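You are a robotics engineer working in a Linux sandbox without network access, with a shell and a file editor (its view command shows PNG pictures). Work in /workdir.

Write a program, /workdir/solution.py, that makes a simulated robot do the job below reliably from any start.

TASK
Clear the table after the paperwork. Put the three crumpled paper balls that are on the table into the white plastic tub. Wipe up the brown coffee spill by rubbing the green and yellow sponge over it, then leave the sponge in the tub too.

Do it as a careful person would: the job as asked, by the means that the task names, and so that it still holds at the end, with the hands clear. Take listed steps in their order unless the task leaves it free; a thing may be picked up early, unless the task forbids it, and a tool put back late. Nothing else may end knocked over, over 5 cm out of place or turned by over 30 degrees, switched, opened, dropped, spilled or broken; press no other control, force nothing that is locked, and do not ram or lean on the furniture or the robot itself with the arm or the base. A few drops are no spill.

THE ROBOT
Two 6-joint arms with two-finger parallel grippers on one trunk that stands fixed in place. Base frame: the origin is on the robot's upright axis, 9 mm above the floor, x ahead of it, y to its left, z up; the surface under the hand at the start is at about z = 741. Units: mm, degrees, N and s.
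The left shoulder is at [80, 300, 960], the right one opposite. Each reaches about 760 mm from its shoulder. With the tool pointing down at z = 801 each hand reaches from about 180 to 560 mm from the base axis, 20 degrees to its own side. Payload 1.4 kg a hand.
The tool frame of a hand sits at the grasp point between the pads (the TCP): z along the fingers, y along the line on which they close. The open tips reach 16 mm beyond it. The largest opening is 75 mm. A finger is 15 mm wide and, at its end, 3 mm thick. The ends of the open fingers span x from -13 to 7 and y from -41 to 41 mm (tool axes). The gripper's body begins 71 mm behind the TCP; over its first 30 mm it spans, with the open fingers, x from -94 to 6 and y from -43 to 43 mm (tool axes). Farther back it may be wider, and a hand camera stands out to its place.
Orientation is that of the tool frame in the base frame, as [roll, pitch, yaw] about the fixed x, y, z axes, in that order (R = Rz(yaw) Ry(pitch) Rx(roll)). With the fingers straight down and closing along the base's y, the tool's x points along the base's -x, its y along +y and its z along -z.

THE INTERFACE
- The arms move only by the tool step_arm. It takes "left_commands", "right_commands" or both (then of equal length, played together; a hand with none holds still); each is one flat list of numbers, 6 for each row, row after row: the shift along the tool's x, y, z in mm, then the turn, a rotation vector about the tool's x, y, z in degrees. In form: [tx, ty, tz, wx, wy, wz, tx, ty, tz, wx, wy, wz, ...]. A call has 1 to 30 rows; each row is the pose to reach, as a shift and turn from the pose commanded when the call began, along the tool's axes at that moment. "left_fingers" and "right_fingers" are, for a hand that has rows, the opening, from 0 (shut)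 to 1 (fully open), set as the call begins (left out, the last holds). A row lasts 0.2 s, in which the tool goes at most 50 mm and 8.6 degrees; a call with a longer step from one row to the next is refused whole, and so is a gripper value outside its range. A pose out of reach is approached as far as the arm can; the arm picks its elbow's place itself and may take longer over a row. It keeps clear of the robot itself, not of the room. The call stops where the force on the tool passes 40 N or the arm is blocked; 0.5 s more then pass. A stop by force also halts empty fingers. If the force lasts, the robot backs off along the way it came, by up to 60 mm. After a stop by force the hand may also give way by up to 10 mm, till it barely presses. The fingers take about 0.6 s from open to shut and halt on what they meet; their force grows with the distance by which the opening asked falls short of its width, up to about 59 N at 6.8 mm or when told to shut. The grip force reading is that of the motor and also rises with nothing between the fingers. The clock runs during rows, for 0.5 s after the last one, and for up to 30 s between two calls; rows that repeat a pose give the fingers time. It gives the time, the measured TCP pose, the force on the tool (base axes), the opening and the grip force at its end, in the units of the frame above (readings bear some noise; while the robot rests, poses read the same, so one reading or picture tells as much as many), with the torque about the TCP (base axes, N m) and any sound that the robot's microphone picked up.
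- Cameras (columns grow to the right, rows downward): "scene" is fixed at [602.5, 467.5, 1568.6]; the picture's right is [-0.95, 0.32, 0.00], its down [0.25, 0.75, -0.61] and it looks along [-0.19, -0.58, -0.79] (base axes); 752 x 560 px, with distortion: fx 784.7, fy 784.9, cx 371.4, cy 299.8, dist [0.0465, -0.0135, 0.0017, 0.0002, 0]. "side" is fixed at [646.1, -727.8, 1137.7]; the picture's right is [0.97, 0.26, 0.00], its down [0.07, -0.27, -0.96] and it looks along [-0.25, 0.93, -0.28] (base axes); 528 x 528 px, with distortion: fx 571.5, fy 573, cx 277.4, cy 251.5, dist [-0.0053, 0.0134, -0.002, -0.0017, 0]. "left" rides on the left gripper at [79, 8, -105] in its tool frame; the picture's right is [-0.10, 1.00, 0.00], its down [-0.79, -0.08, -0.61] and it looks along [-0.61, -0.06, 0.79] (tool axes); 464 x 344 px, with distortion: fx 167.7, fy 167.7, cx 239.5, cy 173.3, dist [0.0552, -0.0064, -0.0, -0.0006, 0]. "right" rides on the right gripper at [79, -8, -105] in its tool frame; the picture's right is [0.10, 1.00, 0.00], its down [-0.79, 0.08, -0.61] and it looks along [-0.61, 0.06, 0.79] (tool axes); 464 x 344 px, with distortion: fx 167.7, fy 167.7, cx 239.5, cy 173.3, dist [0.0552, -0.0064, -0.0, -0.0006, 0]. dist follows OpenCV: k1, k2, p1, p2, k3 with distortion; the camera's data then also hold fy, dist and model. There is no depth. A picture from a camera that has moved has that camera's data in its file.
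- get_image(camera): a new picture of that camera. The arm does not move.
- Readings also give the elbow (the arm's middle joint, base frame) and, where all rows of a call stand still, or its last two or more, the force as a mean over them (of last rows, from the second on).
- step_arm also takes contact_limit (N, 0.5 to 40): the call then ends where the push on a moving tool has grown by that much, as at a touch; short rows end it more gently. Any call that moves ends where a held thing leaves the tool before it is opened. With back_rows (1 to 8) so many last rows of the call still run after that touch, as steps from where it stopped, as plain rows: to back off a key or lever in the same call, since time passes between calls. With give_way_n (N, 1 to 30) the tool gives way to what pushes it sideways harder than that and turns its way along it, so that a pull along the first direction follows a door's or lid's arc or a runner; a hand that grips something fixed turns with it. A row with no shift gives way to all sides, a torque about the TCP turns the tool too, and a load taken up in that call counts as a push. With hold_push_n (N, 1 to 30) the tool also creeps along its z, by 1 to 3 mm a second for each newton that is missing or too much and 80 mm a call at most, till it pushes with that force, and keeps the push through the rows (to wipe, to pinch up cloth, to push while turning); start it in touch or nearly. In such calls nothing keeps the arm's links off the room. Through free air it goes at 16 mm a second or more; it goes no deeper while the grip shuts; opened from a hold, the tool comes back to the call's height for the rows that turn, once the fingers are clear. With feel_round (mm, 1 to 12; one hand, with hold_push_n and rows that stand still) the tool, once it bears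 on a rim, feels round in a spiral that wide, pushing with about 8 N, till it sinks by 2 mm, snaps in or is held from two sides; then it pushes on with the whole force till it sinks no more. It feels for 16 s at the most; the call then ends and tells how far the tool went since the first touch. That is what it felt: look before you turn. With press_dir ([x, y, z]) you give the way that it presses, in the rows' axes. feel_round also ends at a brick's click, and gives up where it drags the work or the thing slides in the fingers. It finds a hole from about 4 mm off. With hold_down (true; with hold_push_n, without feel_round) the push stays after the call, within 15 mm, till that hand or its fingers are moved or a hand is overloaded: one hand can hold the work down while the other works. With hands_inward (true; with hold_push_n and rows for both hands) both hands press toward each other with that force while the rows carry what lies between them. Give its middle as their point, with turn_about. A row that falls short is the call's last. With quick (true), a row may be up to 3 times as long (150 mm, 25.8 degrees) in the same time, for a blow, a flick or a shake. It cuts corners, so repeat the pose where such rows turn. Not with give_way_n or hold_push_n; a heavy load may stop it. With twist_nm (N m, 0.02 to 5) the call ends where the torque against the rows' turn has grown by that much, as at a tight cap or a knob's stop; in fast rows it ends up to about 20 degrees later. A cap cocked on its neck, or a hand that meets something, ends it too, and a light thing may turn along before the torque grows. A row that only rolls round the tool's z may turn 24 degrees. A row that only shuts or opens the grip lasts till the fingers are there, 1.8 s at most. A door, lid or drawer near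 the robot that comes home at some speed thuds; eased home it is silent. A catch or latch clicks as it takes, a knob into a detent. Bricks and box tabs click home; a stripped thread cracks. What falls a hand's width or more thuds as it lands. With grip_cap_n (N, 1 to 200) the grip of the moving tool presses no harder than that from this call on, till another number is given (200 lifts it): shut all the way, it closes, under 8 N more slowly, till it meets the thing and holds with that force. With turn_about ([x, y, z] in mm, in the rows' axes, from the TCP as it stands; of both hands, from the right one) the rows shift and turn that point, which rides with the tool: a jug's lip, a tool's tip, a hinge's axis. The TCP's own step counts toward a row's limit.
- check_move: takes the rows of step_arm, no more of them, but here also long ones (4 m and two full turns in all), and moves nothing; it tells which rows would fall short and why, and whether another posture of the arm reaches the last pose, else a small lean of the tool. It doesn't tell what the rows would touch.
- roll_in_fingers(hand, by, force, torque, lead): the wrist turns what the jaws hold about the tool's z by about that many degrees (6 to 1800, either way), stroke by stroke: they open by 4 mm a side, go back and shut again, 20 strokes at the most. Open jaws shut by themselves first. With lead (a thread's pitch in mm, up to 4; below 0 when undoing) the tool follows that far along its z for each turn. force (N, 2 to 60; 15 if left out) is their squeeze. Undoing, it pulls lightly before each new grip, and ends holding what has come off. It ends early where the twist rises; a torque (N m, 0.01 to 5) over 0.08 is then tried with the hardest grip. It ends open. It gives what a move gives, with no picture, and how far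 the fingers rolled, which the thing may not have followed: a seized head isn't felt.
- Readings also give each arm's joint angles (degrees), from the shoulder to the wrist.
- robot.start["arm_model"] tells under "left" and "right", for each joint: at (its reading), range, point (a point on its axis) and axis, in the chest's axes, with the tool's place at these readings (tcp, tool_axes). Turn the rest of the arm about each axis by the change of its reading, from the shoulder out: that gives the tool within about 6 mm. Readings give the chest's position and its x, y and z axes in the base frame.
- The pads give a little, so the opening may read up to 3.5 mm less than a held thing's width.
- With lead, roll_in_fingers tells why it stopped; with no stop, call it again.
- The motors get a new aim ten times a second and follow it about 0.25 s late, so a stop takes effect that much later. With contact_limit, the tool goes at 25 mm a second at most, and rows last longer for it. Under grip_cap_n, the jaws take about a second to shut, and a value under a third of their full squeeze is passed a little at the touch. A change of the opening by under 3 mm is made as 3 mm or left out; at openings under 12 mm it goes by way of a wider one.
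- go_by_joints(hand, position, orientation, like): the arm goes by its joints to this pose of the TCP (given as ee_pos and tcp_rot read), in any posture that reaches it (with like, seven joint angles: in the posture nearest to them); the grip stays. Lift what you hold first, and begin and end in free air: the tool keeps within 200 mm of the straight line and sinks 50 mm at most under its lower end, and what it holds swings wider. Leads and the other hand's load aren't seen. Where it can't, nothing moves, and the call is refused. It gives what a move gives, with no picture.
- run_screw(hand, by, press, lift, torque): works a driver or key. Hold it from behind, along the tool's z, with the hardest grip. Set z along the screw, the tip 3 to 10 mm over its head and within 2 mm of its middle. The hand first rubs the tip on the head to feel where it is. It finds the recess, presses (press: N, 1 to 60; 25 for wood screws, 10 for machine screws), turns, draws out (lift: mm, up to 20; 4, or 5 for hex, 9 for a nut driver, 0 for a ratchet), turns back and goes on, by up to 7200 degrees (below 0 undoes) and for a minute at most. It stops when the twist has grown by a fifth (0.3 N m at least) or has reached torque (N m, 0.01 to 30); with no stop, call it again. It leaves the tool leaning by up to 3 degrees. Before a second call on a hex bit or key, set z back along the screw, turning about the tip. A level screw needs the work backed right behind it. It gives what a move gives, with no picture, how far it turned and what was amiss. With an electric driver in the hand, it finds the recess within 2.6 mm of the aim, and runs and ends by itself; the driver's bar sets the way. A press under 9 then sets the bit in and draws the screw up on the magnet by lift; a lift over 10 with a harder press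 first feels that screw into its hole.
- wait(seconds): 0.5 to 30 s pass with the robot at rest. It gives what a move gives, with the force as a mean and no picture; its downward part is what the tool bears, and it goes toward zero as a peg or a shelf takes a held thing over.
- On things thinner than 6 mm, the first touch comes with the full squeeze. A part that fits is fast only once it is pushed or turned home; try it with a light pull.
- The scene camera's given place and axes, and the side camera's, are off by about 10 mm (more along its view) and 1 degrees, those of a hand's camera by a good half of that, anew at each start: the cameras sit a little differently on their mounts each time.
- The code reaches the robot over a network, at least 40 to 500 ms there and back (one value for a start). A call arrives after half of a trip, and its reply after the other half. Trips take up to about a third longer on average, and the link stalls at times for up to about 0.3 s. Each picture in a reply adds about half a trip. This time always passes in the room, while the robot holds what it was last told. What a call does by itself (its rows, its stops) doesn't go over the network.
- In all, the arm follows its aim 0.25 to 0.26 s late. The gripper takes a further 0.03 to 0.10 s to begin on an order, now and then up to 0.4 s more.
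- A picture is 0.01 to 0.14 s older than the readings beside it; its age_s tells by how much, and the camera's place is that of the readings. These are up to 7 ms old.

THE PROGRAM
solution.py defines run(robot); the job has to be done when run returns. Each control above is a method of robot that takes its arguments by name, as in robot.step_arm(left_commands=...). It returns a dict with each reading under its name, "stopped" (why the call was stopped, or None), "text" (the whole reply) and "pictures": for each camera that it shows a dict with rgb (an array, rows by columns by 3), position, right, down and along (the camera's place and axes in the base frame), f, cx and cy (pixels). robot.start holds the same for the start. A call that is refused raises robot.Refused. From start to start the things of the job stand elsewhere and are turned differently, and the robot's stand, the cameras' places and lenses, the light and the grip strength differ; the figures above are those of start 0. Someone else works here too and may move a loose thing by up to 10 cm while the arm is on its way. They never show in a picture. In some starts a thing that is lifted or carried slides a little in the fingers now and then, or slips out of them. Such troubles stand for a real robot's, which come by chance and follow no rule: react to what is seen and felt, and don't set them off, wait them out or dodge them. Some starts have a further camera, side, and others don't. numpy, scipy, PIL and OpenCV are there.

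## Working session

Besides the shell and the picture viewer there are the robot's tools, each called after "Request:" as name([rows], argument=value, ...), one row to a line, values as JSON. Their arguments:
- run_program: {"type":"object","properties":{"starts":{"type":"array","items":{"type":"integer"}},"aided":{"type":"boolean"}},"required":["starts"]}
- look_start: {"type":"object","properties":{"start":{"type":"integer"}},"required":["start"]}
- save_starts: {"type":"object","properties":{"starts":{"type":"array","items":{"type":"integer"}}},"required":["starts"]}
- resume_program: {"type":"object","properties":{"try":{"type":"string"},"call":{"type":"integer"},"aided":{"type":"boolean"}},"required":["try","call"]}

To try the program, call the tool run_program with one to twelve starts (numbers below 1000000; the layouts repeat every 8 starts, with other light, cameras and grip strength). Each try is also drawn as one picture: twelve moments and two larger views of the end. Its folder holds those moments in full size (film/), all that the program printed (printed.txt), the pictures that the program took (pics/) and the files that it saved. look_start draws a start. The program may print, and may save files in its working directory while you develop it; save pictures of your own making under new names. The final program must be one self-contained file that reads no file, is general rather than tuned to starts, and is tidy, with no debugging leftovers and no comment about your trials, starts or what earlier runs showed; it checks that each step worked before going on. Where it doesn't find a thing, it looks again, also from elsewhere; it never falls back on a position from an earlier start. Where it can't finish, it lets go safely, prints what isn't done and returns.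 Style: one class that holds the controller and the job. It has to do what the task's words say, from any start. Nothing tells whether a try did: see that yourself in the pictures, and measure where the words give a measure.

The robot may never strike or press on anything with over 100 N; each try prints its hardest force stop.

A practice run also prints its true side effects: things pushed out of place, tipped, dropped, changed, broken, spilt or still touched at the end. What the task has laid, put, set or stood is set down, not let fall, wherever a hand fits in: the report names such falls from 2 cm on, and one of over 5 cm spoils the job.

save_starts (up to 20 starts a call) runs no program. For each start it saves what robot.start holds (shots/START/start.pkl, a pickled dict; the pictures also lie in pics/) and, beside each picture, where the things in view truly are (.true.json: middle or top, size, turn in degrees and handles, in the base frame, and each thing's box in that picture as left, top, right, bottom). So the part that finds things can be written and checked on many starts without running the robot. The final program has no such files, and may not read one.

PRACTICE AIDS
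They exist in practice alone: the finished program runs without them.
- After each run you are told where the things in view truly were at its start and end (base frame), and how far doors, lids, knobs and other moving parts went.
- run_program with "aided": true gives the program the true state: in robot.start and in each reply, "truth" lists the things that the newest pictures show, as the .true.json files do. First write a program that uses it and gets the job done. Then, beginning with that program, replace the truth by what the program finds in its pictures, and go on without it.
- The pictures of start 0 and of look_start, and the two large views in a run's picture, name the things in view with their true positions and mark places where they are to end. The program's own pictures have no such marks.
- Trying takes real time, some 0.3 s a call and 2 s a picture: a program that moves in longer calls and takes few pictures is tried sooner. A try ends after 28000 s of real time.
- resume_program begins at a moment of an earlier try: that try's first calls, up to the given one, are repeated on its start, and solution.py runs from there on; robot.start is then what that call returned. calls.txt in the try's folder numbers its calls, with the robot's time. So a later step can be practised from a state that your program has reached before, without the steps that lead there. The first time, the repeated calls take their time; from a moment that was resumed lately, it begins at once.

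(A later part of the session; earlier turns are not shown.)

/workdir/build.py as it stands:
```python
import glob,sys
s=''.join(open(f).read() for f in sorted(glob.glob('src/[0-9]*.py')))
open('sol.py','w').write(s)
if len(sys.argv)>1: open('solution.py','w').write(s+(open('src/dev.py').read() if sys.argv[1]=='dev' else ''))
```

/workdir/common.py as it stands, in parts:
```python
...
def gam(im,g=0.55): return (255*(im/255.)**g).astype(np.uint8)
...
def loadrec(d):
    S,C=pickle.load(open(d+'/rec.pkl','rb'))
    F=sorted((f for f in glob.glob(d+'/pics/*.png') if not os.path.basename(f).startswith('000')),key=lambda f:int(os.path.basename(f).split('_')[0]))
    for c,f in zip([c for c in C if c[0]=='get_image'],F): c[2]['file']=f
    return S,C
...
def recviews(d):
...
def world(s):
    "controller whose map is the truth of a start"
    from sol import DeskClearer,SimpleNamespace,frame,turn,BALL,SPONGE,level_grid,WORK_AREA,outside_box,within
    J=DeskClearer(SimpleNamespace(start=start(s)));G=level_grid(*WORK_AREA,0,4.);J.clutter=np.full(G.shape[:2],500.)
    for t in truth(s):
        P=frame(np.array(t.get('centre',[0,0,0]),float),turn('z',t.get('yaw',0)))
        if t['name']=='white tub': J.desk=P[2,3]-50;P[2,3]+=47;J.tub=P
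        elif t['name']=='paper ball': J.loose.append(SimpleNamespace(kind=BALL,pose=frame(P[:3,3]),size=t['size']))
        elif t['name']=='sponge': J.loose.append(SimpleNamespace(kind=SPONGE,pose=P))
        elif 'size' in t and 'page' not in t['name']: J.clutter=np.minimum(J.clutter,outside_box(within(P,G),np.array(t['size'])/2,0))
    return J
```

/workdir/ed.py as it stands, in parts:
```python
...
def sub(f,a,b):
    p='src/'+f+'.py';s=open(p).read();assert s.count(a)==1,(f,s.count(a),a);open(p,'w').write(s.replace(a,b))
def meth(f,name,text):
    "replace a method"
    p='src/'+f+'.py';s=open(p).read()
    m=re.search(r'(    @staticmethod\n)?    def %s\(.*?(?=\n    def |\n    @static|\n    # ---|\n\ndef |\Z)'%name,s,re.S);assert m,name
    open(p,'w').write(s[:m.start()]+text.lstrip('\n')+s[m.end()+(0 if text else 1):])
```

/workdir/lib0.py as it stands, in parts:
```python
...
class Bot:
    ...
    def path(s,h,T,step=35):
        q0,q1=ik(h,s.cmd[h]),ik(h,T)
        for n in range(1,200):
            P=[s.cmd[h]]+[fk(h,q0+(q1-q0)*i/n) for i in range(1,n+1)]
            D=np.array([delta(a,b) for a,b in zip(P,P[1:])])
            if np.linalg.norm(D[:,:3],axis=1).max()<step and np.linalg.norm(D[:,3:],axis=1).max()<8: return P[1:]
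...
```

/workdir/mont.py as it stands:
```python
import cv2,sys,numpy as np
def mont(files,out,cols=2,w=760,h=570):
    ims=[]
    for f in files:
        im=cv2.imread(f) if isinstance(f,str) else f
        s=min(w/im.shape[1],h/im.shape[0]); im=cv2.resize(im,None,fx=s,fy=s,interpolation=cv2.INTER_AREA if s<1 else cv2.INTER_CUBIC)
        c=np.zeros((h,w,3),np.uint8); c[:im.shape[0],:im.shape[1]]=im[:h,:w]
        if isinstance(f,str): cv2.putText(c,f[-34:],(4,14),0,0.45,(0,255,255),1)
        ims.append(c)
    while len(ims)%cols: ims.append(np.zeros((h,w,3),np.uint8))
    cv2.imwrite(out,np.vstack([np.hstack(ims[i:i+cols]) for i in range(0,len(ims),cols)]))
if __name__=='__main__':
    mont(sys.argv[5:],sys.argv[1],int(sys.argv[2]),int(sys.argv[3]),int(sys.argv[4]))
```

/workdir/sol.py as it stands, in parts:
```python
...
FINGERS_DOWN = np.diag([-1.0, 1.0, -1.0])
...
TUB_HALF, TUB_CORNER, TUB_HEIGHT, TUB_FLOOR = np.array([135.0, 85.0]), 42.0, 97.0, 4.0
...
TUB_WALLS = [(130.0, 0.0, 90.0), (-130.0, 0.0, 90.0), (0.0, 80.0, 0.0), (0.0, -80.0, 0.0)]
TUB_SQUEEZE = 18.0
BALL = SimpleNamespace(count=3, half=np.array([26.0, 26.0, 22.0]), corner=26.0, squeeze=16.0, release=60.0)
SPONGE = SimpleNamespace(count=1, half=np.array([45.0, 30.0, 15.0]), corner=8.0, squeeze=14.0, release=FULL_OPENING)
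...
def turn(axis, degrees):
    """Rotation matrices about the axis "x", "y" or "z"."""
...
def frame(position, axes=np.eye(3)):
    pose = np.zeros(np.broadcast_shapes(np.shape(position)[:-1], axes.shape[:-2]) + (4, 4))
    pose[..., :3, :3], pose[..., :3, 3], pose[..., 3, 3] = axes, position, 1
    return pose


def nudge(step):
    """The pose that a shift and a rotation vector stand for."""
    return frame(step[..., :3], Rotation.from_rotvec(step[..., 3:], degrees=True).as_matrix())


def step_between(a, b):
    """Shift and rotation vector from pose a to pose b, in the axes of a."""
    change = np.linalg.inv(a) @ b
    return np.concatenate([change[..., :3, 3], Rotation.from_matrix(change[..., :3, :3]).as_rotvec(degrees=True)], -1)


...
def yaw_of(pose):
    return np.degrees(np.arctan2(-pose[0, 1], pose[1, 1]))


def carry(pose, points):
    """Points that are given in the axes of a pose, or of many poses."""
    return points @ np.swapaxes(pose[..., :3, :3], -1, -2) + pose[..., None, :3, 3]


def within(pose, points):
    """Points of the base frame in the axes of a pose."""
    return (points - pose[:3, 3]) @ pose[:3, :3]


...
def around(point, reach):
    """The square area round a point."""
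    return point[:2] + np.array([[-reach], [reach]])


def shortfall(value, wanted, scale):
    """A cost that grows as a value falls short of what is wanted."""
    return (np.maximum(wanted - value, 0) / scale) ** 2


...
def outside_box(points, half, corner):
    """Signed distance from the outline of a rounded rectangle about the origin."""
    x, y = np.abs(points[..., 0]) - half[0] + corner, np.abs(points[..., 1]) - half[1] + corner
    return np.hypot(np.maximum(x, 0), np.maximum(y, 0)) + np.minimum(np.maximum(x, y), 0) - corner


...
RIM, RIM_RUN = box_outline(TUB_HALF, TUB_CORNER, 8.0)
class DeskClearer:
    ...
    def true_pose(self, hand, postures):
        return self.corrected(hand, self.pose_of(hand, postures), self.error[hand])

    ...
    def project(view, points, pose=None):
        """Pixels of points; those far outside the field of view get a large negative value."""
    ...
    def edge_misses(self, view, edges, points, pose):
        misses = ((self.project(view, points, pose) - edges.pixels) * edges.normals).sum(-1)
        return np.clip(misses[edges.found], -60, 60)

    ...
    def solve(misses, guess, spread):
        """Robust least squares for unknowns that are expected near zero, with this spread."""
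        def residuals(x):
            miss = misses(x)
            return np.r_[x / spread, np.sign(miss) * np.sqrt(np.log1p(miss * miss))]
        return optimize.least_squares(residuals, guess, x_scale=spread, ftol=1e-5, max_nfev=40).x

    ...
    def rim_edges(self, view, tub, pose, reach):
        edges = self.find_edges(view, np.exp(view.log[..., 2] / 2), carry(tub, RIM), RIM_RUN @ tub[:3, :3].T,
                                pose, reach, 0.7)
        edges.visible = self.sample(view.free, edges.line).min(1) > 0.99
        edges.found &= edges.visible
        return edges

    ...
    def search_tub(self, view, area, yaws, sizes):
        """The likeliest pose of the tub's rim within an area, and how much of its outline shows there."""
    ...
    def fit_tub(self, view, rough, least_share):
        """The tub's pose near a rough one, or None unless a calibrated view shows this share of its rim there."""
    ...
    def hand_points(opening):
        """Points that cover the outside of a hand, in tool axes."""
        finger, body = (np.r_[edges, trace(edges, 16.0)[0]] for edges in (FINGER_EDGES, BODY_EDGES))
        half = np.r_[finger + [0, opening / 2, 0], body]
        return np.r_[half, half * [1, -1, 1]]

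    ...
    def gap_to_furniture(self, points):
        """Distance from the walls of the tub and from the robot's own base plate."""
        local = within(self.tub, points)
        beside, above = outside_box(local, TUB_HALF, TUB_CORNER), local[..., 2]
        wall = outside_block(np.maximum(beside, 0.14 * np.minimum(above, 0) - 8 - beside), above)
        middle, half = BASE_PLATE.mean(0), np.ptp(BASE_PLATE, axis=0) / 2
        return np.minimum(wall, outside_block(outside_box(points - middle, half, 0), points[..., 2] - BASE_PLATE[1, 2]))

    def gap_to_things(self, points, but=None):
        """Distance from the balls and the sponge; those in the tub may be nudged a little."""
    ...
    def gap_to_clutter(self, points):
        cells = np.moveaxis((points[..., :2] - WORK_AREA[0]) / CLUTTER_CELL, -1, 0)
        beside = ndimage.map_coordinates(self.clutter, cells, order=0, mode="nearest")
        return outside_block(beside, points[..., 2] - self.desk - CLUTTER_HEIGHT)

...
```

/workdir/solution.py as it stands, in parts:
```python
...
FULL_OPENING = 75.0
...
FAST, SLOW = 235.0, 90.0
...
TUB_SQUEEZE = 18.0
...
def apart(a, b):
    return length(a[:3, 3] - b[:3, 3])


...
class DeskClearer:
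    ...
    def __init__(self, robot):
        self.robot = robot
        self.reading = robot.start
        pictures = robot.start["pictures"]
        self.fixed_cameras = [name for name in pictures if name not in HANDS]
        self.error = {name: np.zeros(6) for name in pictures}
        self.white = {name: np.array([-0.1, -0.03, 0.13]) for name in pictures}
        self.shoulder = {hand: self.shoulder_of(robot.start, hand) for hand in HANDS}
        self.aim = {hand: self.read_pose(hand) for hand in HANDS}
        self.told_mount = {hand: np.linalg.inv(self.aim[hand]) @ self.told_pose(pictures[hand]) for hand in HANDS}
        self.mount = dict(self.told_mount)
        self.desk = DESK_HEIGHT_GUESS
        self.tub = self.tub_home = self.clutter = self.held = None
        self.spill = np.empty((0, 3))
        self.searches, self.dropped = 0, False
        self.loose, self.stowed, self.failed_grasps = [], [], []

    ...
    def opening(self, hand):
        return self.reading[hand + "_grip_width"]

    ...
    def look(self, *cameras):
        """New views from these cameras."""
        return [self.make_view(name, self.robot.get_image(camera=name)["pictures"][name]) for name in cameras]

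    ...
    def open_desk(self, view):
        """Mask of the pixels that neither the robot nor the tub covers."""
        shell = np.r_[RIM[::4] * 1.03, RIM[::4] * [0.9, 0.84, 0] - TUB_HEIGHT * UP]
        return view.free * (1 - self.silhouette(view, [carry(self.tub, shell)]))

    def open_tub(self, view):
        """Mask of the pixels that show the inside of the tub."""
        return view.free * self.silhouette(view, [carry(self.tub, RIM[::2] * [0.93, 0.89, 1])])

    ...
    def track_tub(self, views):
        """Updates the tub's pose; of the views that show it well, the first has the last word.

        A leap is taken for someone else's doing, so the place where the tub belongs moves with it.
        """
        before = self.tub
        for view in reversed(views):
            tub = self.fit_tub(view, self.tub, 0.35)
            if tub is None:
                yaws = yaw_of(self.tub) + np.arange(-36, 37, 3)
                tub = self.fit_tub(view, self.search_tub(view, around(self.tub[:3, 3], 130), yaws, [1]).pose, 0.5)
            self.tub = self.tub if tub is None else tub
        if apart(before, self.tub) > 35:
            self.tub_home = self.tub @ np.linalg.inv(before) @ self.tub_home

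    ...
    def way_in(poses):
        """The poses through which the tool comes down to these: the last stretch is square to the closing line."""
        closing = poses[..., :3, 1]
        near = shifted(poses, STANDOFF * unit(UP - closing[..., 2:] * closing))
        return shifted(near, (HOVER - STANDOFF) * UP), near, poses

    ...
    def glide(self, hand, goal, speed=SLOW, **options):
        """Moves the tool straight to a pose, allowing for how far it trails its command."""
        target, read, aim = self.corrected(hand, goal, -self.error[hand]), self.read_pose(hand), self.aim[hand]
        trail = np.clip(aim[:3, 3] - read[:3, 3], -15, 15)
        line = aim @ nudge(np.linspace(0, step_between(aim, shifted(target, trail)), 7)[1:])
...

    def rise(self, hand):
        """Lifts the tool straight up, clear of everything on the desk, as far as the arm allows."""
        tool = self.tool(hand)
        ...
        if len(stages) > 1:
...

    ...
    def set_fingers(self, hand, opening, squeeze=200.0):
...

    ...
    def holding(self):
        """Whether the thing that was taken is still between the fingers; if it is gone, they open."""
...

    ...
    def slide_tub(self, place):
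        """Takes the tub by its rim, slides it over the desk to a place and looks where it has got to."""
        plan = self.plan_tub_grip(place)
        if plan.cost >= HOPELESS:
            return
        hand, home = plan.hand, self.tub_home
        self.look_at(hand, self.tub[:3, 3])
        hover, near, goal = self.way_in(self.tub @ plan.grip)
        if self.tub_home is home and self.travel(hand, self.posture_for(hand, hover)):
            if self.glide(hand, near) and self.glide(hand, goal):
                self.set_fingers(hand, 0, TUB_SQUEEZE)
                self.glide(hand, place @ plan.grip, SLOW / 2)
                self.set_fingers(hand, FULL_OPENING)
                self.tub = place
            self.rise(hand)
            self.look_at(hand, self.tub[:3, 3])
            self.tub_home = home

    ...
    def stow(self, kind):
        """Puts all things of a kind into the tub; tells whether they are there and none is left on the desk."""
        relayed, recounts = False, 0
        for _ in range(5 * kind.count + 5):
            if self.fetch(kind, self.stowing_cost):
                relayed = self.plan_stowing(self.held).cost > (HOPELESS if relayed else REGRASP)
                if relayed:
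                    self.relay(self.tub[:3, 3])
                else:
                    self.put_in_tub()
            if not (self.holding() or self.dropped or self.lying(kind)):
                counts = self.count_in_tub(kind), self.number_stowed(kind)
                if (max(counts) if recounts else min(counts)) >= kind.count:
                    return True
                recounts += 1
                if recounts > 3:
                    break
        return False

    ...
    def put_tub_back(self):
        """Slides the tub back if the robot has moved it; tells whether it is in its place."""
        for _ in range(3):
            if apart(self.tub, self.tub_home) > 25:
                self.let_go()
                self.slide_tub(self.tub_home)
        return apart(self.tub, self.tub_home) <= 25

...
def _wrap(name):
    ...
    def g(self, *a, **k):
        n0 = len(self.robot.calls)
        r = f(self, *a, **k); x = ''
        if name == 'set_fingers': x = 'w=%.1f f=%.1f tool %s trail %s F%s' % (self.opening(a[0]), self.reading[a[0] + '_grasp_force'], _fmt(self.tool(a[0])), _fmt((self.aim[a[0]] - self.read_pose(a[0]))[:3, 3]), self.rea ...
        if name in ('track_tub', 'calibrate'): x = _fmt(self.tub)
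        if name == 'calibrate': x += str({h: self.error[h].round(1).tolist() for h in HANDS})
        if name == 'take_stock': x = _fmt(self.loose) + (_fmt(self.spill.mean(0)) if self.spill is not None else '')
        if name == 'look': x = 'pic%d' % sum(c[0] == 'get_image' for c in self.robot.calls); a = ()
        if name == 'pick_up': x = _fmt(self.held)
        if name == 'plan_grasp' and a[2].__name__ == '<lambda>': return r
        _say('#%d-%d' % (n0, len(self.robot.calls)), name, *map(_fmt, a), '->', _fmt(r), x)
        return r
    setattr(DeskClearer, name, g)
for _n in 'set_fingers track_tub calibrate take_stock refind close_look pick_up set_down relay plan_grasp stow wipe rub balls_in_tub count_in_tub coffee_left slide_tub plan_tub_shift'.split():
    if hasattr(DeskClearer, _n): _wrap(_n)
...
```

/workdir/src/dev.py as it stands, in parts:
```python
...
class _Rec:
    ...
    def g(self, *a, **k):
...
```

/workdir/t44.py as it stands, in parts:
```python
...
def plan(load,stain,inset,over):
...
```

```bash
cd /workdir && cat t25.py; grep -h 'set_fingers.* 0 18' runs/*/log.txt | cut -c1-100; grep -h 'set_fingers right' runs/024_start264203/log.txt | cut -c1-70; python - <<'E'
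from common import *
S,C=loadrec('runs/024_start264203')
print([ (n,c[2]['right_grip_width']) for n,c in enumerate(C,1) if n>200 and 'right_grip_width' in c[2]])
import re,glob
W=[]
for f in glob.glob('runs/0[12]*/log.txt'):
    for l in open(f):
        m=re.search(r'set_fingers \w+ 60.0 -> None w=([\d.]+)',l)
        if m: W.append(float(m[1]))
print(len(W),np.sort(W)[:15],np.median(W),np.std(W))
E
ls -d runs/*/rec.pkl | wc -l; nproc
```

```text
from common import *
from sol import *
from mont import mont
import sys
I=[]
for a in sys.argv[1:]:
    d,ns=a.split(':');J,V,_=recviews('runs/'+d);T=J.tub
    for n in map(int,ns.split(',')):
        v=[v for v in V if v.n<=n][-1];im=gam(v.picture['rgb'][...,::-1],.8).copy();J.tub=T
        keep=[];f=J.edge_misses
        J.edge_misses=lambda *a:(keep.append(a),f(*a))[1];ok=J.track_tub(v);del J.edge_misses
        _,e,P,_=keep[-1];m=np.full(len(P),99.);m[e.found]=f(*keep[-1])
        for u,p,vis,mi in zip(J.project(v,P),e.pixels,e.visible,m):
            if u[0]>-999: cv2.circle(im,tuple((p if mi<99 else u).round().astype(int)),2,(0,200,0) if abs(mi)<2 else (0,0,255) if mi<99 else (0,200,255) if vis else (255,0,0),-1)
        cv2.putText(im,f'{d[4:]} {v.n} {ok} {(abs(m)<2).sum()}/{e.visible.sum()}',(4,334),0,.6,(0,255,255));I.append(im)
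mont(I,'v/a.png',min(4,len(I)),400,297)
#93-94 set_fingers left 0 18.0 -> None w=11.9 f=16.4 tool (402 199 840|5 t10) trail [-1  3 -3] F[-0.
#180-181 set_fingers left 0 18.0 -> None w=11.9 f=20.5 tool (336 207 842|6 t10) trail [-2  3 -4] F[0
#69-70 set_fingers left 0 18.0 -> None w=10.4 f=24.7 tool (500 206 847|5 t20) trail [ 0  2 -4] F[-2.
#236-237 set_fingers left 0 18.0 -> None w=12.0 f=14.8 tool (433 216 840|1 t19) trail [  2   1 -10] 
#217-218 set_fingers left 0 18.0 -> None w=11.5 f=18.3 tool (425 191 839|1 t10) trail [ 0  2 -3] F[0
#321-322 set_fingers left 0 18.0 -> None w=11.8 f=12.9 tool (423 262 836|0 t11) trail [-2  1 -4] F[-
#123-124 set_fingers left 0 18.0 -> None w=11.4 f=18.0 tool (338 162 838|1 t1) trail [-1  2 -3] F[-0
#203-204 set_fingers left 0 18.0 -> None w=11.8 f=16.8 tool (371 228 835|-0 t1) trail [ 0  3 -1] F[0
#108-109 set_fingers left 0 18.0 -> None w=11.4 f=18.8 tool (406 200 844|5 t10) trail [-2  3 -3] F[-
#195-196 set_fingers left 0 18.0 -> None w=11.6 f=17.6 tool (333 206 844|5 t10) trail [-2  2 -3] F[0
#122-123 set_fingers left 0 18.0 -> None w=11.2 f=18.9 tool (327 172 836|1 t1) trail [ 0  2 -2] F[-1
#205-206 set_fingers left 0 18.0 -> None w=0.0 f=0.1 tool (353 210 835|1 t0) trail [-1  1 -3] F[-2.0
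#69-70 set_fingers left 0 18.0 -> None w=10.6 f=13.9 tool (506 211 854|5 t20) trail [-1  2 -4] F[-2.
#115-116 set_fingers left 0 18.0 -> None w=11.3 f=15.2 tool (437 219 851|6 t10) trail [-1  2 -3] F[-
#216-217 set_fingers left 0 18.0 -> None w=11.5 f=20.3 tool (408 221 845|7 t20) trail [-1  3 -2] F[3
#45-46 set_fingers right 0 16.0 -> None w=38.1 f=12.6 tool (447 -85 76
#56-57 set_fingers right 60.0 -> None w=59.5 f=0.0 tool (262 98 779|-5
#59-60 set_fingers right 75.0 -> None w=74.5 f=0.0 tool (255 83 895|-5
#70-71 set_fingers right 0 16.0 -> None w=34.8 f=13.7 tool (693 -139 7
#81-82 set_fingers right 60.0 -> None w=60.1 f=0.0 tool (323 80 777|85
#84-85 set_fingers right 75.0 -> None w=75.0 f=0.0 tool (311 63 897|85
#142-143 set_fingers right 0 14.0 -> None w=41.7 f=8.9 tool (250 -79 7
#167-168 set_fingers right 75.0 -> None w=74.0 f=0.2 tool (416 129 795
#170-171 set_fingers right 75.0 -> None w=74.0 f=0.0 tool (404 109 894
[(203, 74.5), (204, 74.5), (205, 74.5), (206, 74.5), (207, 74.5), (208, 74.5), (209, 74.5), (210, 75.0), (213, 75.0), (214, 75.0)]
140 [59.4 59.4 59.5 59.5 59.5 59.5 59.5 59.5 59.5 59.6 59.6 59.6 59.6 59.6
 59.7] 60.0 0.2986841892333091
56
2
```

```bash
cd /workdir && python build.py && cat > t50.py <<'E'
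from common import *
from sol import *
J,V,V0=recviews('runs/024_start264203')
v=[v for v in V if v.name=='right' and v.n>176][1]
tool=J.true_pose('right',v.postures['right'])
t=[t for t in v.truth if t['name']=='white tub'][0]; print(t, v.n)
# rough: the pose at release
S,C=loadrec('runs/024_start264203'); J.reading=C[167][2]
rel=np.linalg.inv(J.tool('right'))@frame([354,130,843.],turn('z',1))
rough=tool@rel
x=np.zeros(6)
for reach in (40,30,20,14,8,5,3):
    e=J.rim_edges(v,rough@nudge(x),v.pose,reach)
    x=J.solve(lambda x:J.edge_misses(v,e,carry(rough@nudge(x),RIM),v.pose)/(0.3*reach),x,np.array([15,15,15,8,8,8.]))
    print(x.round(1),e.found.sum())
tub=rough@nudge(x)
im=cv2.resize(gam(v.picture['rgb'])[...,::-1].copy(),None,fx=3,fy=3,interpolation=cv2.INTER_CUBIC)
P=carry(tool,J.hand_points(74))
for pts,c in ((carry(tub,RIM),(0,0,255)),(P,(0,255,0))):
    for u in J.project(v,pts): 
        if u[0]>-999: cv2.circle(im,tuple((u*3+1).astype(int)),3,c,-1)
cv2.imwrite('v/a.png',im)
J.tub=tub; L=within(tub,P); g=J.gap_to_furniture(P)
for i in np.argsort(g)[:14]: print(J.hand_points(74)[i].round(),L[i].round(),g[i].round(1))
print(step_between(tub,tool@frame(np.zeros(3),FINGERS_DOWN@turn('z',180))).round(1))
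E
python t50.py
```

```text
{'name': 'white tub', 'centre': [318.0, -291.0, 1129.0], 'size': [270.0, 170.0, 100.0], 'yaw': 22.0, 'tilt': 28, 'foot_top_z': [1021.0, 1236.0]} 192
[ 3.3 -0.   6.8  3.6 -2.3 -0.8] 30
[ 3.1  4.6  7.2  1.7 -3.3 -2.2] 29
[ 3.8  3.1  7.5  2.7 -2.8 -1.8] 33
[ 3.4  2.2  7.4  3.2 -2.7 -1.6] 37
[ 3.5  0.3  7.4  4.2 -2.3 -1.4] 39
[ 3.4 -1.1  7.3  4.9 -2.1 -1.2] 40
[ 3.5 -1.7  7.3  5.1 -1.8 -1. ] 37
[-95. -47. -58.] [-29.  70. -13.] 5.2
[-95. -46. -56.] [-29.  69. -15.] 6.2
[-81. -49. -58.] [-15.  68. -10.] 7.9
[-94. -44. -62.] [-29.  67.  -9.] 9.0
[-95. -41. -50.] [-29.  64. -22.] 9.7
[  7.  63. -60.] [ 33. -67.  -1.] 10.4
[-94. -44. -74.] [-32.  67.   2.] 10.7
[-66. -52. -59.] [ 0. 65. -7.] 10.9
[-87. -42. -48.] [-21.  63. -23.] 11.1
[  7.  61. -54.] [ 35. -64.  -7.] 11.8
[-94. -40. -62.] [-31.  63. -10.] 12.7
[-72. -44. -43.] [ -5.  60. -24.] 13.9
[-50. -54. -59.] [16. 62. -4.] 14.0
[ -2.  62. -60.] [ 24. -62.  -3.] 14.4
[ 56.7  -3.9 -56.6   2.3 -10.8 -18.1]
```

View /workdir/v/a.png

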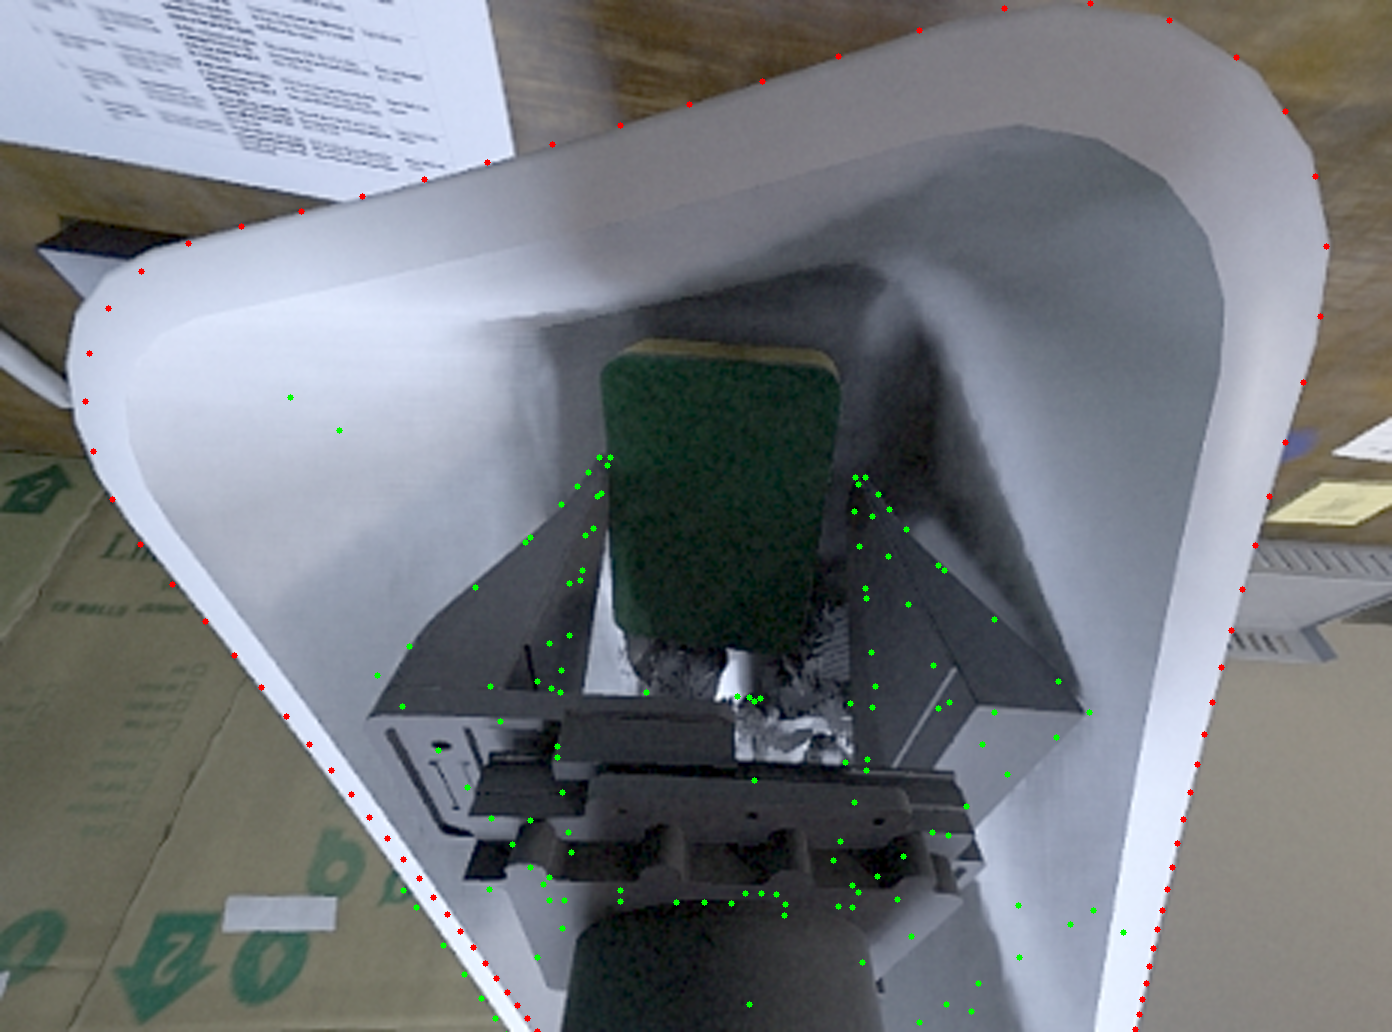

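```bash
cd /workdir && cat > t51.py <<'E'
# span of the hand across the tub at every release, and whether the tub shows in hover / overhead views
from common import *
from sol import *
import sys
for d in sorted(glob.glob('runs/01[1-7]*')+glob.glob('runs/02[0-24]*'))[int(sys.argv[1])::2]:
    if not os.path.exists(d+'/rec.pkl'): continue
    try: J,V,V0=recviews(d)
    except Exception as e: print(d,'ERR',e); continue
    S,C=loadrec(d); out=[]
    for n,(name,kw,r) in enumerate(C,1):
        h='left' if 'left_fingers' in kw else 'right'
        if name!='step_arm' or not kw.get(h+'_fingers') or n<20: continue
        prev=[c[2] for c in C[:n-1] if 'left_ee_pos' in c[2]][-1]
        if not 16<prev[h+'_grip_width']<56: continue
        vs=[v for v in V if v.n<n][-4:]
        t=[t for v in vs for t in (v.truth or []) if t['name']=='white tub']
        if not t: continue
        t=t[-1]; tub=frame(np.r_[t['centre'][:2],J.desk+97],turn('z',t['yaw'])); J.reading=r; tool=J.tool(h)
        if outside_box(within(tub,tool[:3,3]),TUB_HALF,42)>0: continue
        L=within(tub,carry(tool,J.hand_points(r[h+'_grip_width']))); m=(L[:,2]<3)&(outside_box(L,TUB_HALF,42)<0)
        seen=''
        for v in vs:
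            f=J.fit_tub(v,tub,0.35)
            if f is None: f=J.fit_tub(v,J.search_tub(v,around(tub[:3,3],130),yaw_of(tub)+np.arange(-36,37,3),[1]).pose,0.5)
            seen+=(v.name[0].upper() if f is not None else '-')
        out.append('%s%3.0f %s'%('S' if kw[h+'_fingers']>.85 else 'b',np.ptp(L[m,1]),seen))
    print(d[5:],' | '.join(out),flush=True)
E
(timeout 560 python t51.py 0 > /tmp/o0 & timeout 560 python t51.py 1 > /tmp/o1; wait); sort /tmp/o0 /tmp/o1
```

```text
011_start105 b112 R-RR | b118 --RR | b111 --RR | S118 --RR
011_start109 b112 LSLS | b124 LSLS | b119 LSLS | S 84 -S-S
011_start110 b112 LSLS | b101 LSLS | b103 LSLS | S120 LS-S
011_start115 b112 LSLS | b 82 RS-S | b103 LSLS | S 72 -S-S
011_start124 b112 LSLS | b 98 LSLS | b 94 -SRS | S101 LSLS
011_start130 b112 LSLS | b 93 RSRS | b 97 LSLS | S 83 -SLS
012_start200 b112 LSLS | b 90 RSRS | b114 LSLS | S124 RS-S
012_start201 b112 LSLS | b112 LSLS | b104 LSLS | S105 LS-S
012_start202 b113 LSLS | b112 LSLS | b108 LSLS | S 91 LSLS
012_start203 b112 LSLS | b 83 RSRS | b104 LSLS | S 74 -S-S
012_start204 b112 RSRS | b110 RSRS | b111 RSRS | S137 RSRS
012_start205 b112 LSLS | b 92 RSRS | b118 LSLS | S124 RS-S
012_start206 b112 -SLS | b100 LSLS | b103 LSLS | S106 -SLS
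012_start207 b114 RSRS | b 86 RSRS | b112 LSLS | S125 RS-S
013_start34 b111 RSRS | b112 LSLS | b112 LS-S | S 70 -S-S
014_start10 b112 RSRS | b103 RSRS | b 90 LSLS | S102 RSRS
014_start34 b112 RSRS | b 78 RSRS | b 85 LSLS | S123 -S-S
015_start13 b112 RSRS | b101 RS-S | b101 LSLS | S100 -S-S
015_start18 b111 -SLS | b112 LS-S | b112 LSLS | S 94 -SLS
017_start11 b112 RS-S | b 91 RSRS | b 91 LSLS | S 59 -SRS
017_start32 b112 RSRS | b101 RSRS | b 88 LSLS | S127 RS-S
017_start44 b112 L-LS | b 94 RSRS | b118 L-L- | S 94 L-LS
017_start5 b111 RSRS | b115 RSRS | b102 LSLS | S 97 RSRS
017_start50 b112 LSLS | b107 RSRS | b102 LSLS | S 84 LSLS
017_start9 b111 RSRS | b118 RSRS | b111 RS-S | S113 RSRS
020_start253377 b112 RSRS | b118 RSRS | b112 RSRS | S123 RS-S
020_start41722 b112 RSRS | b103 RSRS | b112 LSLS | S126 RS-S
020_start640206 b112 -SLS | b102 -SLS | S106 -SLS
021_start15001 b112 RSRS | b118 RSRS | b112 RSRS | S122 RSRS
021_start253377 b112 RSRS | b118 RSRS | b112 RSRS | S122 RS-S
021_start26409 b112 LSLS | b120 LS-S | b104 LSLS | S107 -SLS
021_start37812 b112 LSLS | b 93 RSRS | b 98 LSLS | S 70 RS-S
021_start48214 b112 -SLS | b103 LSLS | b103 LSLS | S 82 -SLS
021_start59617 b112 LSLS | b115 LS-S | b102 LSLS | S 99 LSLS
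021_start61028 b111 RSRS | b116 RSRS | b112 RS-S | S132 RSRS
021_start640206 b112 -SLS | b115 -SLS | b102 -SLS | S106 -SLS
022_start15001 b112 RSRS | b118 RSRS | b112 RSRS | S122 RSRS
022_start253377 b112 RSRS | b118 RSRS | b112 RSRS | S122 RSRS
022_start3001 b112 RSRS | b118 RSRS | b112 RSRS | S122 RS-S
022_start61028 b111 -SRS | b103 RSRS | b111 RSRS | S 99 -SRS
024_start164200 b111 R-R- | b130 R-R- | b111 R-R- | S126 R---
024_start264203 b112 RSRS | b 91 RSRS | b102 LSLS | S137 RSRS
024_start386426 b111 RSRS | b 68 RSRS | b112 LSL- | S 70 RS--
```

```bash
cd /workdir && cat ed.py; ls runs/023_start386426/pics/*.png | sed 's/.*\///; s/.png//' | tr '\n' ' ' | cut -c180-; echo; ls runs/023_start164200/pics/*.png | sed 's/.*\///; s/.png//' | tr '\n' ' ' | cut -c180-; echo; grep -v 'track_tub\|plan_grasp' runs/024_start386426/log.txt | cut -c1-140 | sed -n 3,50p
```

```text
import re
def sub(f,a,b):
    p='src/'+f+'.py';s=open(p).read();assert s.count(a)==1,(f,s.count(a),a);open(p,'w').write(s.replace(a,b))
def meth(f,name,text):
    "replace a method"
    p='src/'+f+'.py';s=open(p).read()
    m=re.search(r'(    @staticmethod\n)?    def %s\(.*?(?=\n    def |\n    @static|\n    # ---|\n\ndef |\Z)'%name,s,re.S);assert m,name
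    open(p,'w').write(s[:m.start()]+text.lstrip('\n')+s[m.end()+(0 if text else 1):])
t 050_scene 054_right 065_right 066_scene 068_right 069_scene 082_left 083_scene 093_left 094_scene 100_right 101_scene 104_right 114_right 115_scene 117_right 118_scene 130_left 131_scene 134_left 146_left 147_scene 150_left 162_scene 163_side 165_left 167_left 169_left 174_right 176_right 178_right 184_left 185_scene 188_left 199_left 200_scene 203_left 214_left 215_scene 218_left 230_scene 231_side 233_left 235_left 237_left 241_right 243_right 245_right 250_left 251_scene 254_left 265_left 266_scene 269_left 278_left 279_scene 281_left 282_scene 290_left 291_scene 295_right 296_scene 299_right 319_right 321_right 323_right 324_scene 326_right 327_scene 337_left 338_scene 340_left 341_scene 350_left 351_scene 

t 049_scene 052_right 064_right 065_scene 067_right 068_scene 078_right 079_scene 082_right 093_right 094_scene 096_right 097_scene 107_right 108_scene 111_right 130_scene 131_side 133_left 135_left 137_left 142_right 144_right 146_right 153_right 154_scene 157_right 167_right 168_scene 170_right 171_scene 182_left 183_scene 188_right 189_scene 192_right 213_right 215_right 218_right 219_scene 221_right 222_scene 233_left 234_scene 

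#39-39 refind B(668 -122 778|-0 t0) votes=12.4 [v:right, v:scene] -> B(678 -126 779|-0 t0) votes=6.7 
#42-42 close_look v:right B(678 -126 779|-0 t0) votes=6.7 -> (680 -124 781|-0 t0) 
#46-47 set_fingers right 0 16.0 -> None w=37.2 f=10.1 tool (689 -123 781|6 t50) trail [-3  1 -7] F[-3.7, -1.6, 2.2]
#35-49 pick_up right B(668 -122 778|-0 t0) votes=12.4  -> True Brg[ 5  0 -7]
#57-58 set_fingers right 60.0 -> None w=60.1 f=0.0 tool (453 138 786|14 t37) trail [ -5  -6 -15] F[0.5, 0.4, 2.6]
#60-61 set_fingers right 75.0 -> None w=75.0 f=0.2 tool (444 123 907|14 t34) trail [0 1 9] F[3.4, 5.2, -0.3]
#55-61 set_down (450 133 781|14 t35) 45 -> B(446 136 790|14 t0) votes=5.0 
#61-61 plan_tub_shift [B(719 13 778|-0 t0) votes=9.6, B(720 96 778|-0 t0) votes=7.6] -> (428 138 854|6 t0) 
#69-70 set_fingers left 0 18.0 -> None w=10.6 f=13.9 tool (506 211 854|5 t20) trail [-1  2 -4] F[-2.3, 0.0, -0.1]
#71-72 set_fingers left 75.0 -> None w=75.0 f=0.0 tool (421 217 846|6 t21) trail [-3  2 -2] F[-1.0, 1.4, 0.5]
#61-76 slide_tub (428 138 854|6 t0) -> None 
#82-82 refind B(719 13 778|-0 t0) votes=9.6 [v:right, v:scene] -> B(727 21 779|-0 t0) votes=6.7 
#85-85 close_look v:right B(727 21 779|-0 t0) votes=6.7 -> (738 19 787|-0 t0) 
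#92-93 set_fingers right 0 16.0 -> None w=29.4 f=10.6 tool (735 30 805|55 t69) trail [-2 -3 -7] F[-2.4, -1.9, 1.4]
#76-95 pick_up right B(719 13 778|-0 t0) votes=9.6  -> True Brg[20  0  2]
#103-104 set_fingers right 60.0 -> None w=60.3 f=0.0 tool (411 131 814|108 t31) trail [ -6  -5 -14] F[-1.0, -0.8, 2.7]
#106-107 set_fingers right 75.0 -> None w=75.0 f=0.1 tool (400 118 907|108 t29) trail [-1  1  4] F[-1.5, -1.9, -0.9]
#101-107 set_down (404 126 795|108 t30) 45 -> B(417 116 805|108 t0) votes=5.0 
#107-107 plan_tub_shift [B(720 96 778|-0 t0) votes=7.6] -> (404 144 854|7 t0) 
#115-116 set_fingers left 0 18.0 -> None w=11.3 f=15.2 tool (437 219 851|6 t10) trail [-1  2 -3] F[-0.1, 1.0, 1.9]
#117-118 set_fingers left 75.0 -> None w=74.9 f=0.1 tool (395 224 846|7 t10) trail [-2  2 -1] F[-1.4, 0.4, -0.1]
#107-122 slide_tub (404 144 854|7 t0) -> None 
#125-125 refind B(720 96 778|-0 t0) votes=7.6 [v:left, v:scene] -> B(718 101 779|-0 t0) votes=6.9 
#128-128 close_look v:left B(718 101 779|-0 t0) votes=6.9 -> (717 105 776|-0 t0) 
#132-133 set_fingers left 0 16.0 -> None w=0.3 f=0.1 tool (730 97 794|-37 t60) trail [ -3   2 -10] F[-0.5, -0.4, 0.6]
#133-134 set_fingers left 75.0 -> None w=74.5 f=0.2 tool (729 97 793|-37 t60) trail [-2  2 -8] F[-4.1, 0.6, 0.5]
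#122-136 pick_up left B(720 96 778|-0 t0) votes=7.6  -> False None
#136-136 plan_tub_shift [B(717 105 776|-0 t0) votes=6.9] -> None 
#139-139 refind B(717 105 776|-0 t0) votes=6.9 [v:left, v:scene] -> B(697 124 779|-0 t0) votes=7.1 
#142-142 close_look v:left B(697 124 779|-0 t0) votes=7.1 -> (704 128 778|-0 t0) 
#146-147 set_fingers left 0 16.0 -> None w=37.2 f=9.5 tool (707 119 786|-76 t56) trail [-2  2 -5] F[5.5, -0.4, 0.6]
#136-149 pick_up left B(717 105 776|-0 t0) votes=6.9  -> True Blg[12  0 -3]
#157-158 set_fingers left 60.0 -> None w=59.9 f=0.0 tool (429 144 783|6 t5) trail [-1  3 -7] F[-0.1, -0.4, 1.7]
#160-161 set_fingers left 75.0 -> None w=74.9 f=0.0 tool (422 146 909|6 t3) trail [1 0 8] F[-0.7, 0.6, -2.3]
#155-161 set_down (429 144 782|6 t5) 45 -> B(419 142 787|6 t0) votes=5.0 
#164-164 balls_in_tub v:left -> 4 
#161-164 count_in_tub kind3 -> 4 
#35-164 stow kind3 -> True 
#169-169 refind S(443 -156 772|24 t0) [v:right, v:scene] -> S(444 -157 772|24 t0) 
#172-172 close_look v:right S(444 -157 772|24 t0) -> (452 -156 772|24 t0) 
#176-177 set_fingers right 0 14.0 -> None w=40.0 f=8.1 tool (452 -157 779|24 t30) trail [-2 -1 -3] F[-1.8, -0.8, 1.4]
#164-179 pick_up right S(443 -156 772|24 t0)  -> True Srg[4 0 6]
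#179-189 rub arr(12, 4, 4) -> None 
#193-193 coffee_left [v:right, v:right] -> arr(0, 3) 
#164-193 wipe -> True 
#201-202 set_fingers right 75.0 -> None w=74.9 f=0.0 tool (485 156 803|96 t41) trail [  1  -1 -11] F[-4.2, -3.2, 0.7]
#204-205 set_fingers right 75.0 -> None w=74.9 f=0.1 tool (479 151 933|96 t41) trail [ -1   0 -14] F[-4.9, -4.4, -1.0]
#199-205 set_down (485 155 794|96 t41) 45 -> S(484 157 795|96 t0) votes=5.0 
```

```bash
cd /workdir && P=runs/023_start386426/pics; Q=runs/023_start164200/pics; python mont.py v/a.png 4 464 344 $P/134_left.png $P/150_left.png $P/162_scene.png $P/188_left.png $P/203_left.png $P/218_left.png $P/230_scene.png $P/254_left.png $P/269_left.png $Q/111_right.png $Q/130_scene.png $Q/157_right.png
```

```text
(no output)
```

View /workdir/v/a.png

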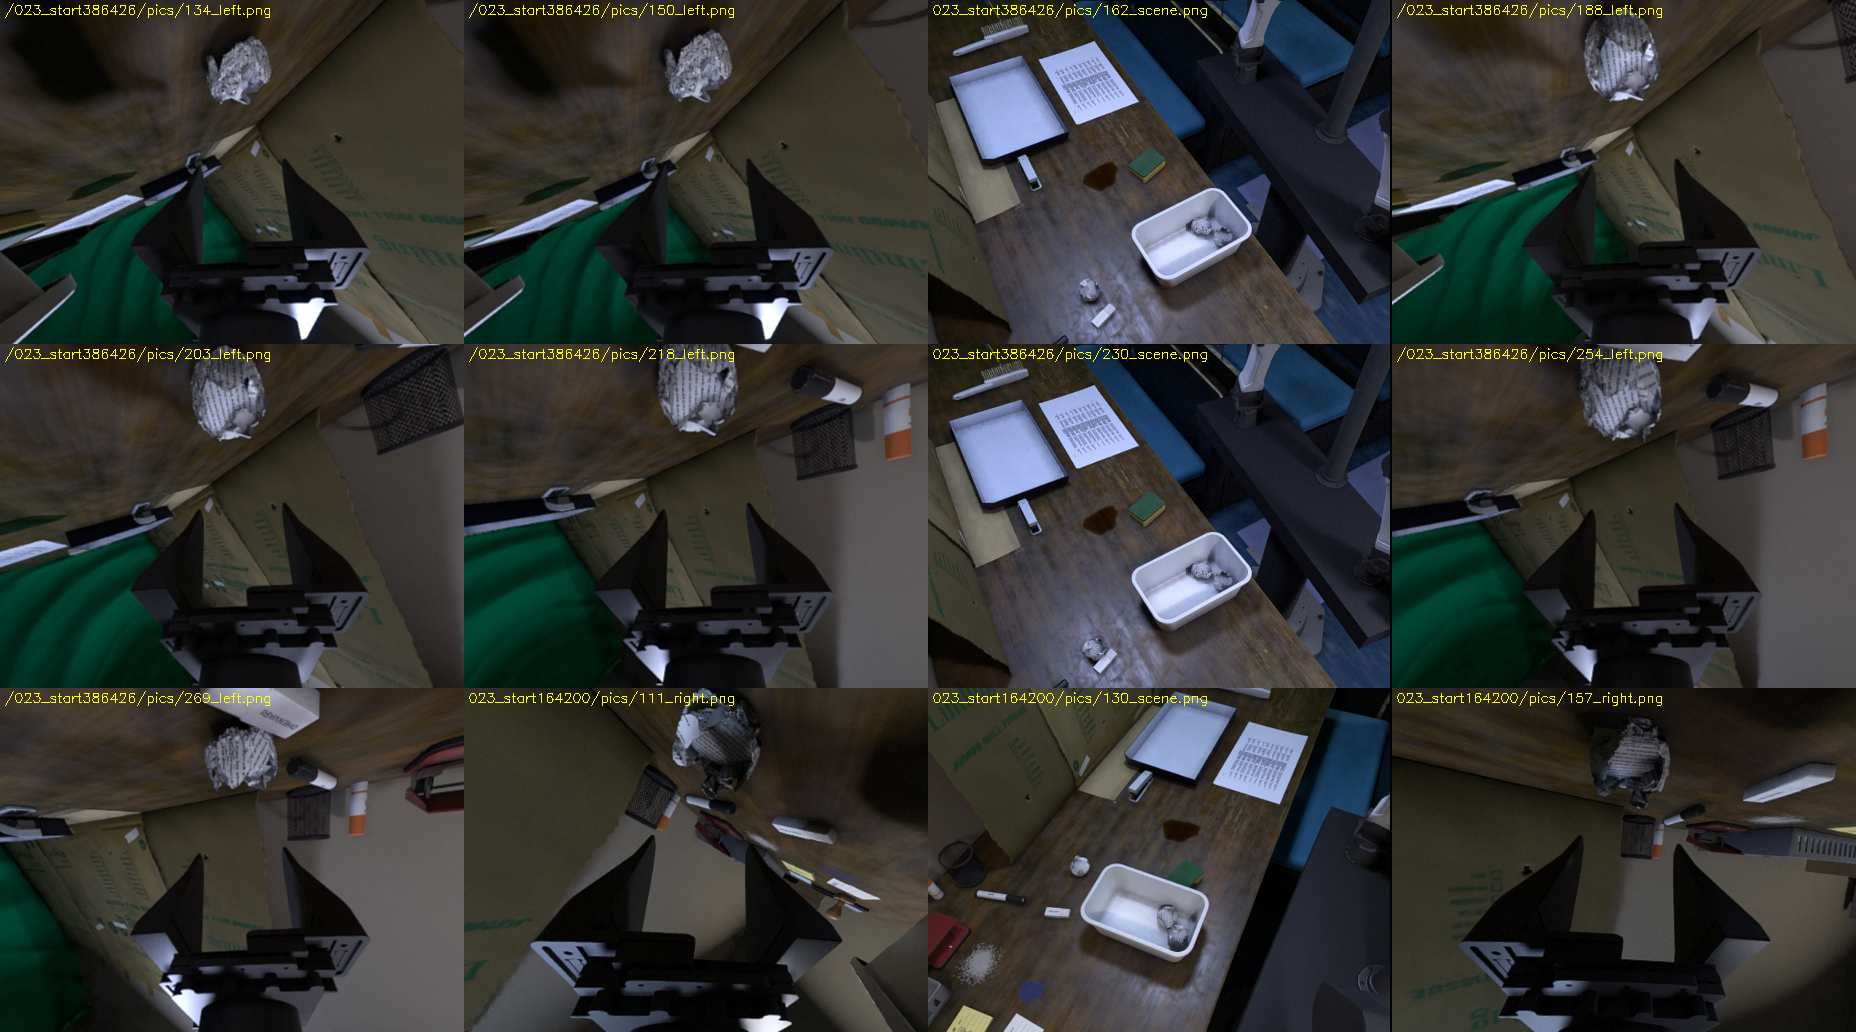

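```bash
cd /workdir && cp -r src src_v2 && cat > e1.py <<'E'
from ed import *
sub('1head','TUB_SQUEEZE = 18.0\n','TUB_SQUEEZE, TUB_LEAST_WALL = 18.0, 4.0\n# How much of the tub\'s width a hand may take up without wedging in it.\nTUB_PASSAGE = 120.0\n')
meth('5plan','risk','''
    def span_in_tub(self, points):
        """How much of the tub's width each set of points takes up."""
        local = within(self.tub, points)
        inside = (local[..., 2] < 6) & (outside_box(local, TUB_HALF, TUB_CORNER) < 0)
        return local[..., 1].max(-1, initial=0, where=inside) - local[..., 1].min(-1, initial=0, where=inside)

    def risk(self, points, but=None):
        """A cost for each set of points that grows as it nears anything."""
        furniture = self.gap_to_furniture(points).min(-1)
        return (shortfall(furniture, 24, 10) + shortfall(furniture, 8, 3)
                + shortfall(TUB_PASSAGE, self.span_in_tub(points), 4)
                + shortfall(points[..., 2].min(-1) - self.desk, 7, 3)
                + shortfall(self.gap_to_things(points, but).min(-1), 12, 7)
                + shortfall(np.maximum(self.gap_to_clutter(points).min(-1), -8), 18, 9))
''')
E
python e1.py; grep -n 'def set_down\|def slide_tub\|def track_tub\|def sponge_in_tub\|def __init__\|def stow\|def put_tub_back' src/*.py
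```

```text
src/2arm.py:4:    def __init__(self, robot):
src/3see.py:252:    def track_tub(self, views):
src/4find.py:126:    def sponge_in_tub(self, view):
src/5plan.py:229:    def stowing_cost(self, load):
src/7job.py:172:    def set_down(self, goal, slack):
src/7job.py:210:    def slide_tub(self, place):
src/7job.py:253:    def stow(self, kind):
src/7job.py:314:    def put_tub_back(self):
src/dev.py:26:    def __init__(s, robot):
```

```bash
cd /workdir && cat > e2.py <<'E'
from ed import *
sub('2arm','self.searches, self.dropped = 0, False','self.searches, self.dropped, self.tub_shows = 0, False, True')
sub('3see','''        before = self.tub
        for view in reversed(views):''','''        before, self.tub_shows = self.tub, False
        for view in reversed(views):''')
sub('3see','''            self.tub = self.tub if tub is None else tub
''','''            if tub is not None:
                self.tub, self.tub_shows = tub, True
''')
sub('4find','''    def sponge_in_tub(self, view):''','''    def tub_came_along(self, before, after):
        """Whether a hand that has risen still sees the tub where the desk should have come into view."""
        uncovered = self.open_tub(before) * self.open_desk(after) > 0
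        change = np.abs(after.log - before.log).max(-1)[uncovered]
        return uncovered.mean() > 0.05 and np.median(change) < 0.2

    def sponge_in_tub(self, view):''')
meth('7job','set_down','''
    def release(self, goal):
        """Lets go of the held thing at a pose and withdraws the hand.

        Fingers that open against both walls of the tub would lift it. So they ease off if they stop short, and come
        down again to do so if the tub is seen to rise with them.
        """
        hand, opening, self.held = self.held.hand, self.held.kind.release, None
        near = self.way_in(goal)[1]
        self.set_fingers(hand, opening)
        if self.opening(hand) < opening - 0.8:
            self.set_fingers(hand, self.opening(hand) - 5)
        for ease in (5, 10, 20):
            before = self.look(hand)
            self.glide(hand, near)
            self.rise(hand)
            if not self.tub_came_along(*before, *self.look(hand)):
                break
            self.glide(hand, near)
            self.glide(hand, goal)
            self.set_fingers(hand, max(self.opening(hand) - ease, 0), TUB_SQUEEZE)
        self.rise(hand)
        self.set_fingers(hand, FULL_OPENING)

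    def set_down(self, goal, slack):
        """Lowers the held thing from above a pose and lets go if it gets that near; returns it as it lies, or None."""
        load = self.held
        arrived = self.glide(load.hand, self.way_in(goal)[1]) and self.glide(load.hand, goal)
        if not (self.holding() and arrived and self.tool(load.hand)[2, 3] < goal[2, 3] + slack):
            self.rise(load.hand)
            return None
        pose = self.tool(load.hand) @ load.grip
        self.release(goal)
        return SimpleNamespace(kind=load.kind, pose=frame(pose[:3, 3], turn("z", yaw_of(pose))), votes=5)
''')
sub('7job','''                self.glide(hand, place @ plan.grip, SLOW / 2)
                self.set_fingers(hand, FULL_OPENING)
                self.tub = place
''','''                if self.opening(hand) > TUB_LEAST_WALL:
                    self.glide(hand, place @ plan.grip, SLOW / 2)
                    self.tub = place
                self.set_fingers(hand, FULL_OPENING)
''')
sub('7job','(max(counts) if recounts else min(counts))','(max(counts) if recounts and self.tub_shows else min(counts))')
sub('7job','''tells whether it is in its place."""''','''tells whether it was last seen in its place."""''')
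sub('7job','return apart(self.tub, self.tub_home) <= 25','return self.tub_shows and apart(self.tub, self.tub_home) <= 25')
sub('dev',"        if name == 'pick_up'","""        if name == 'tub_came_along':
            u = self.open_tub(a[0]) * self.open_desk(a[1]) > 0
            x = 'share %.2f change %s' % (u.mean(), np.percentile(np.abs(a[0].log - a[1].log).max(-1)[u], [25, 50, 75]).round(2).tolist() if u.any() else '')
        if name == 'set_fingers' and a[1]: x += ' span %.0f' % self.span_in_tub(carry(self.tool(a[0]), self.hand_points(a[1])))
        if name == 'track_tub' and not self.tub_shows: x += ' UNSEEN'
        if name == 'pick_up'""")
sub('dev',"slide_tub plan_tub_shift'","slide_tub plan_tub_shift tub_came_along'")
E
python e2.py && python build.py && python build.py dev && cat >> solution.py <<'E'
TUB_PASSAGE = 500.0
E
sed -i 's/if self.opening(hand) < opening - 0.8:/if self.opening(hand) < opening - 8:/' solution.py; grep -n 'opening - 8' solution.py
```

```text
1234:        if self.opening(hand) < opening - 8:
```

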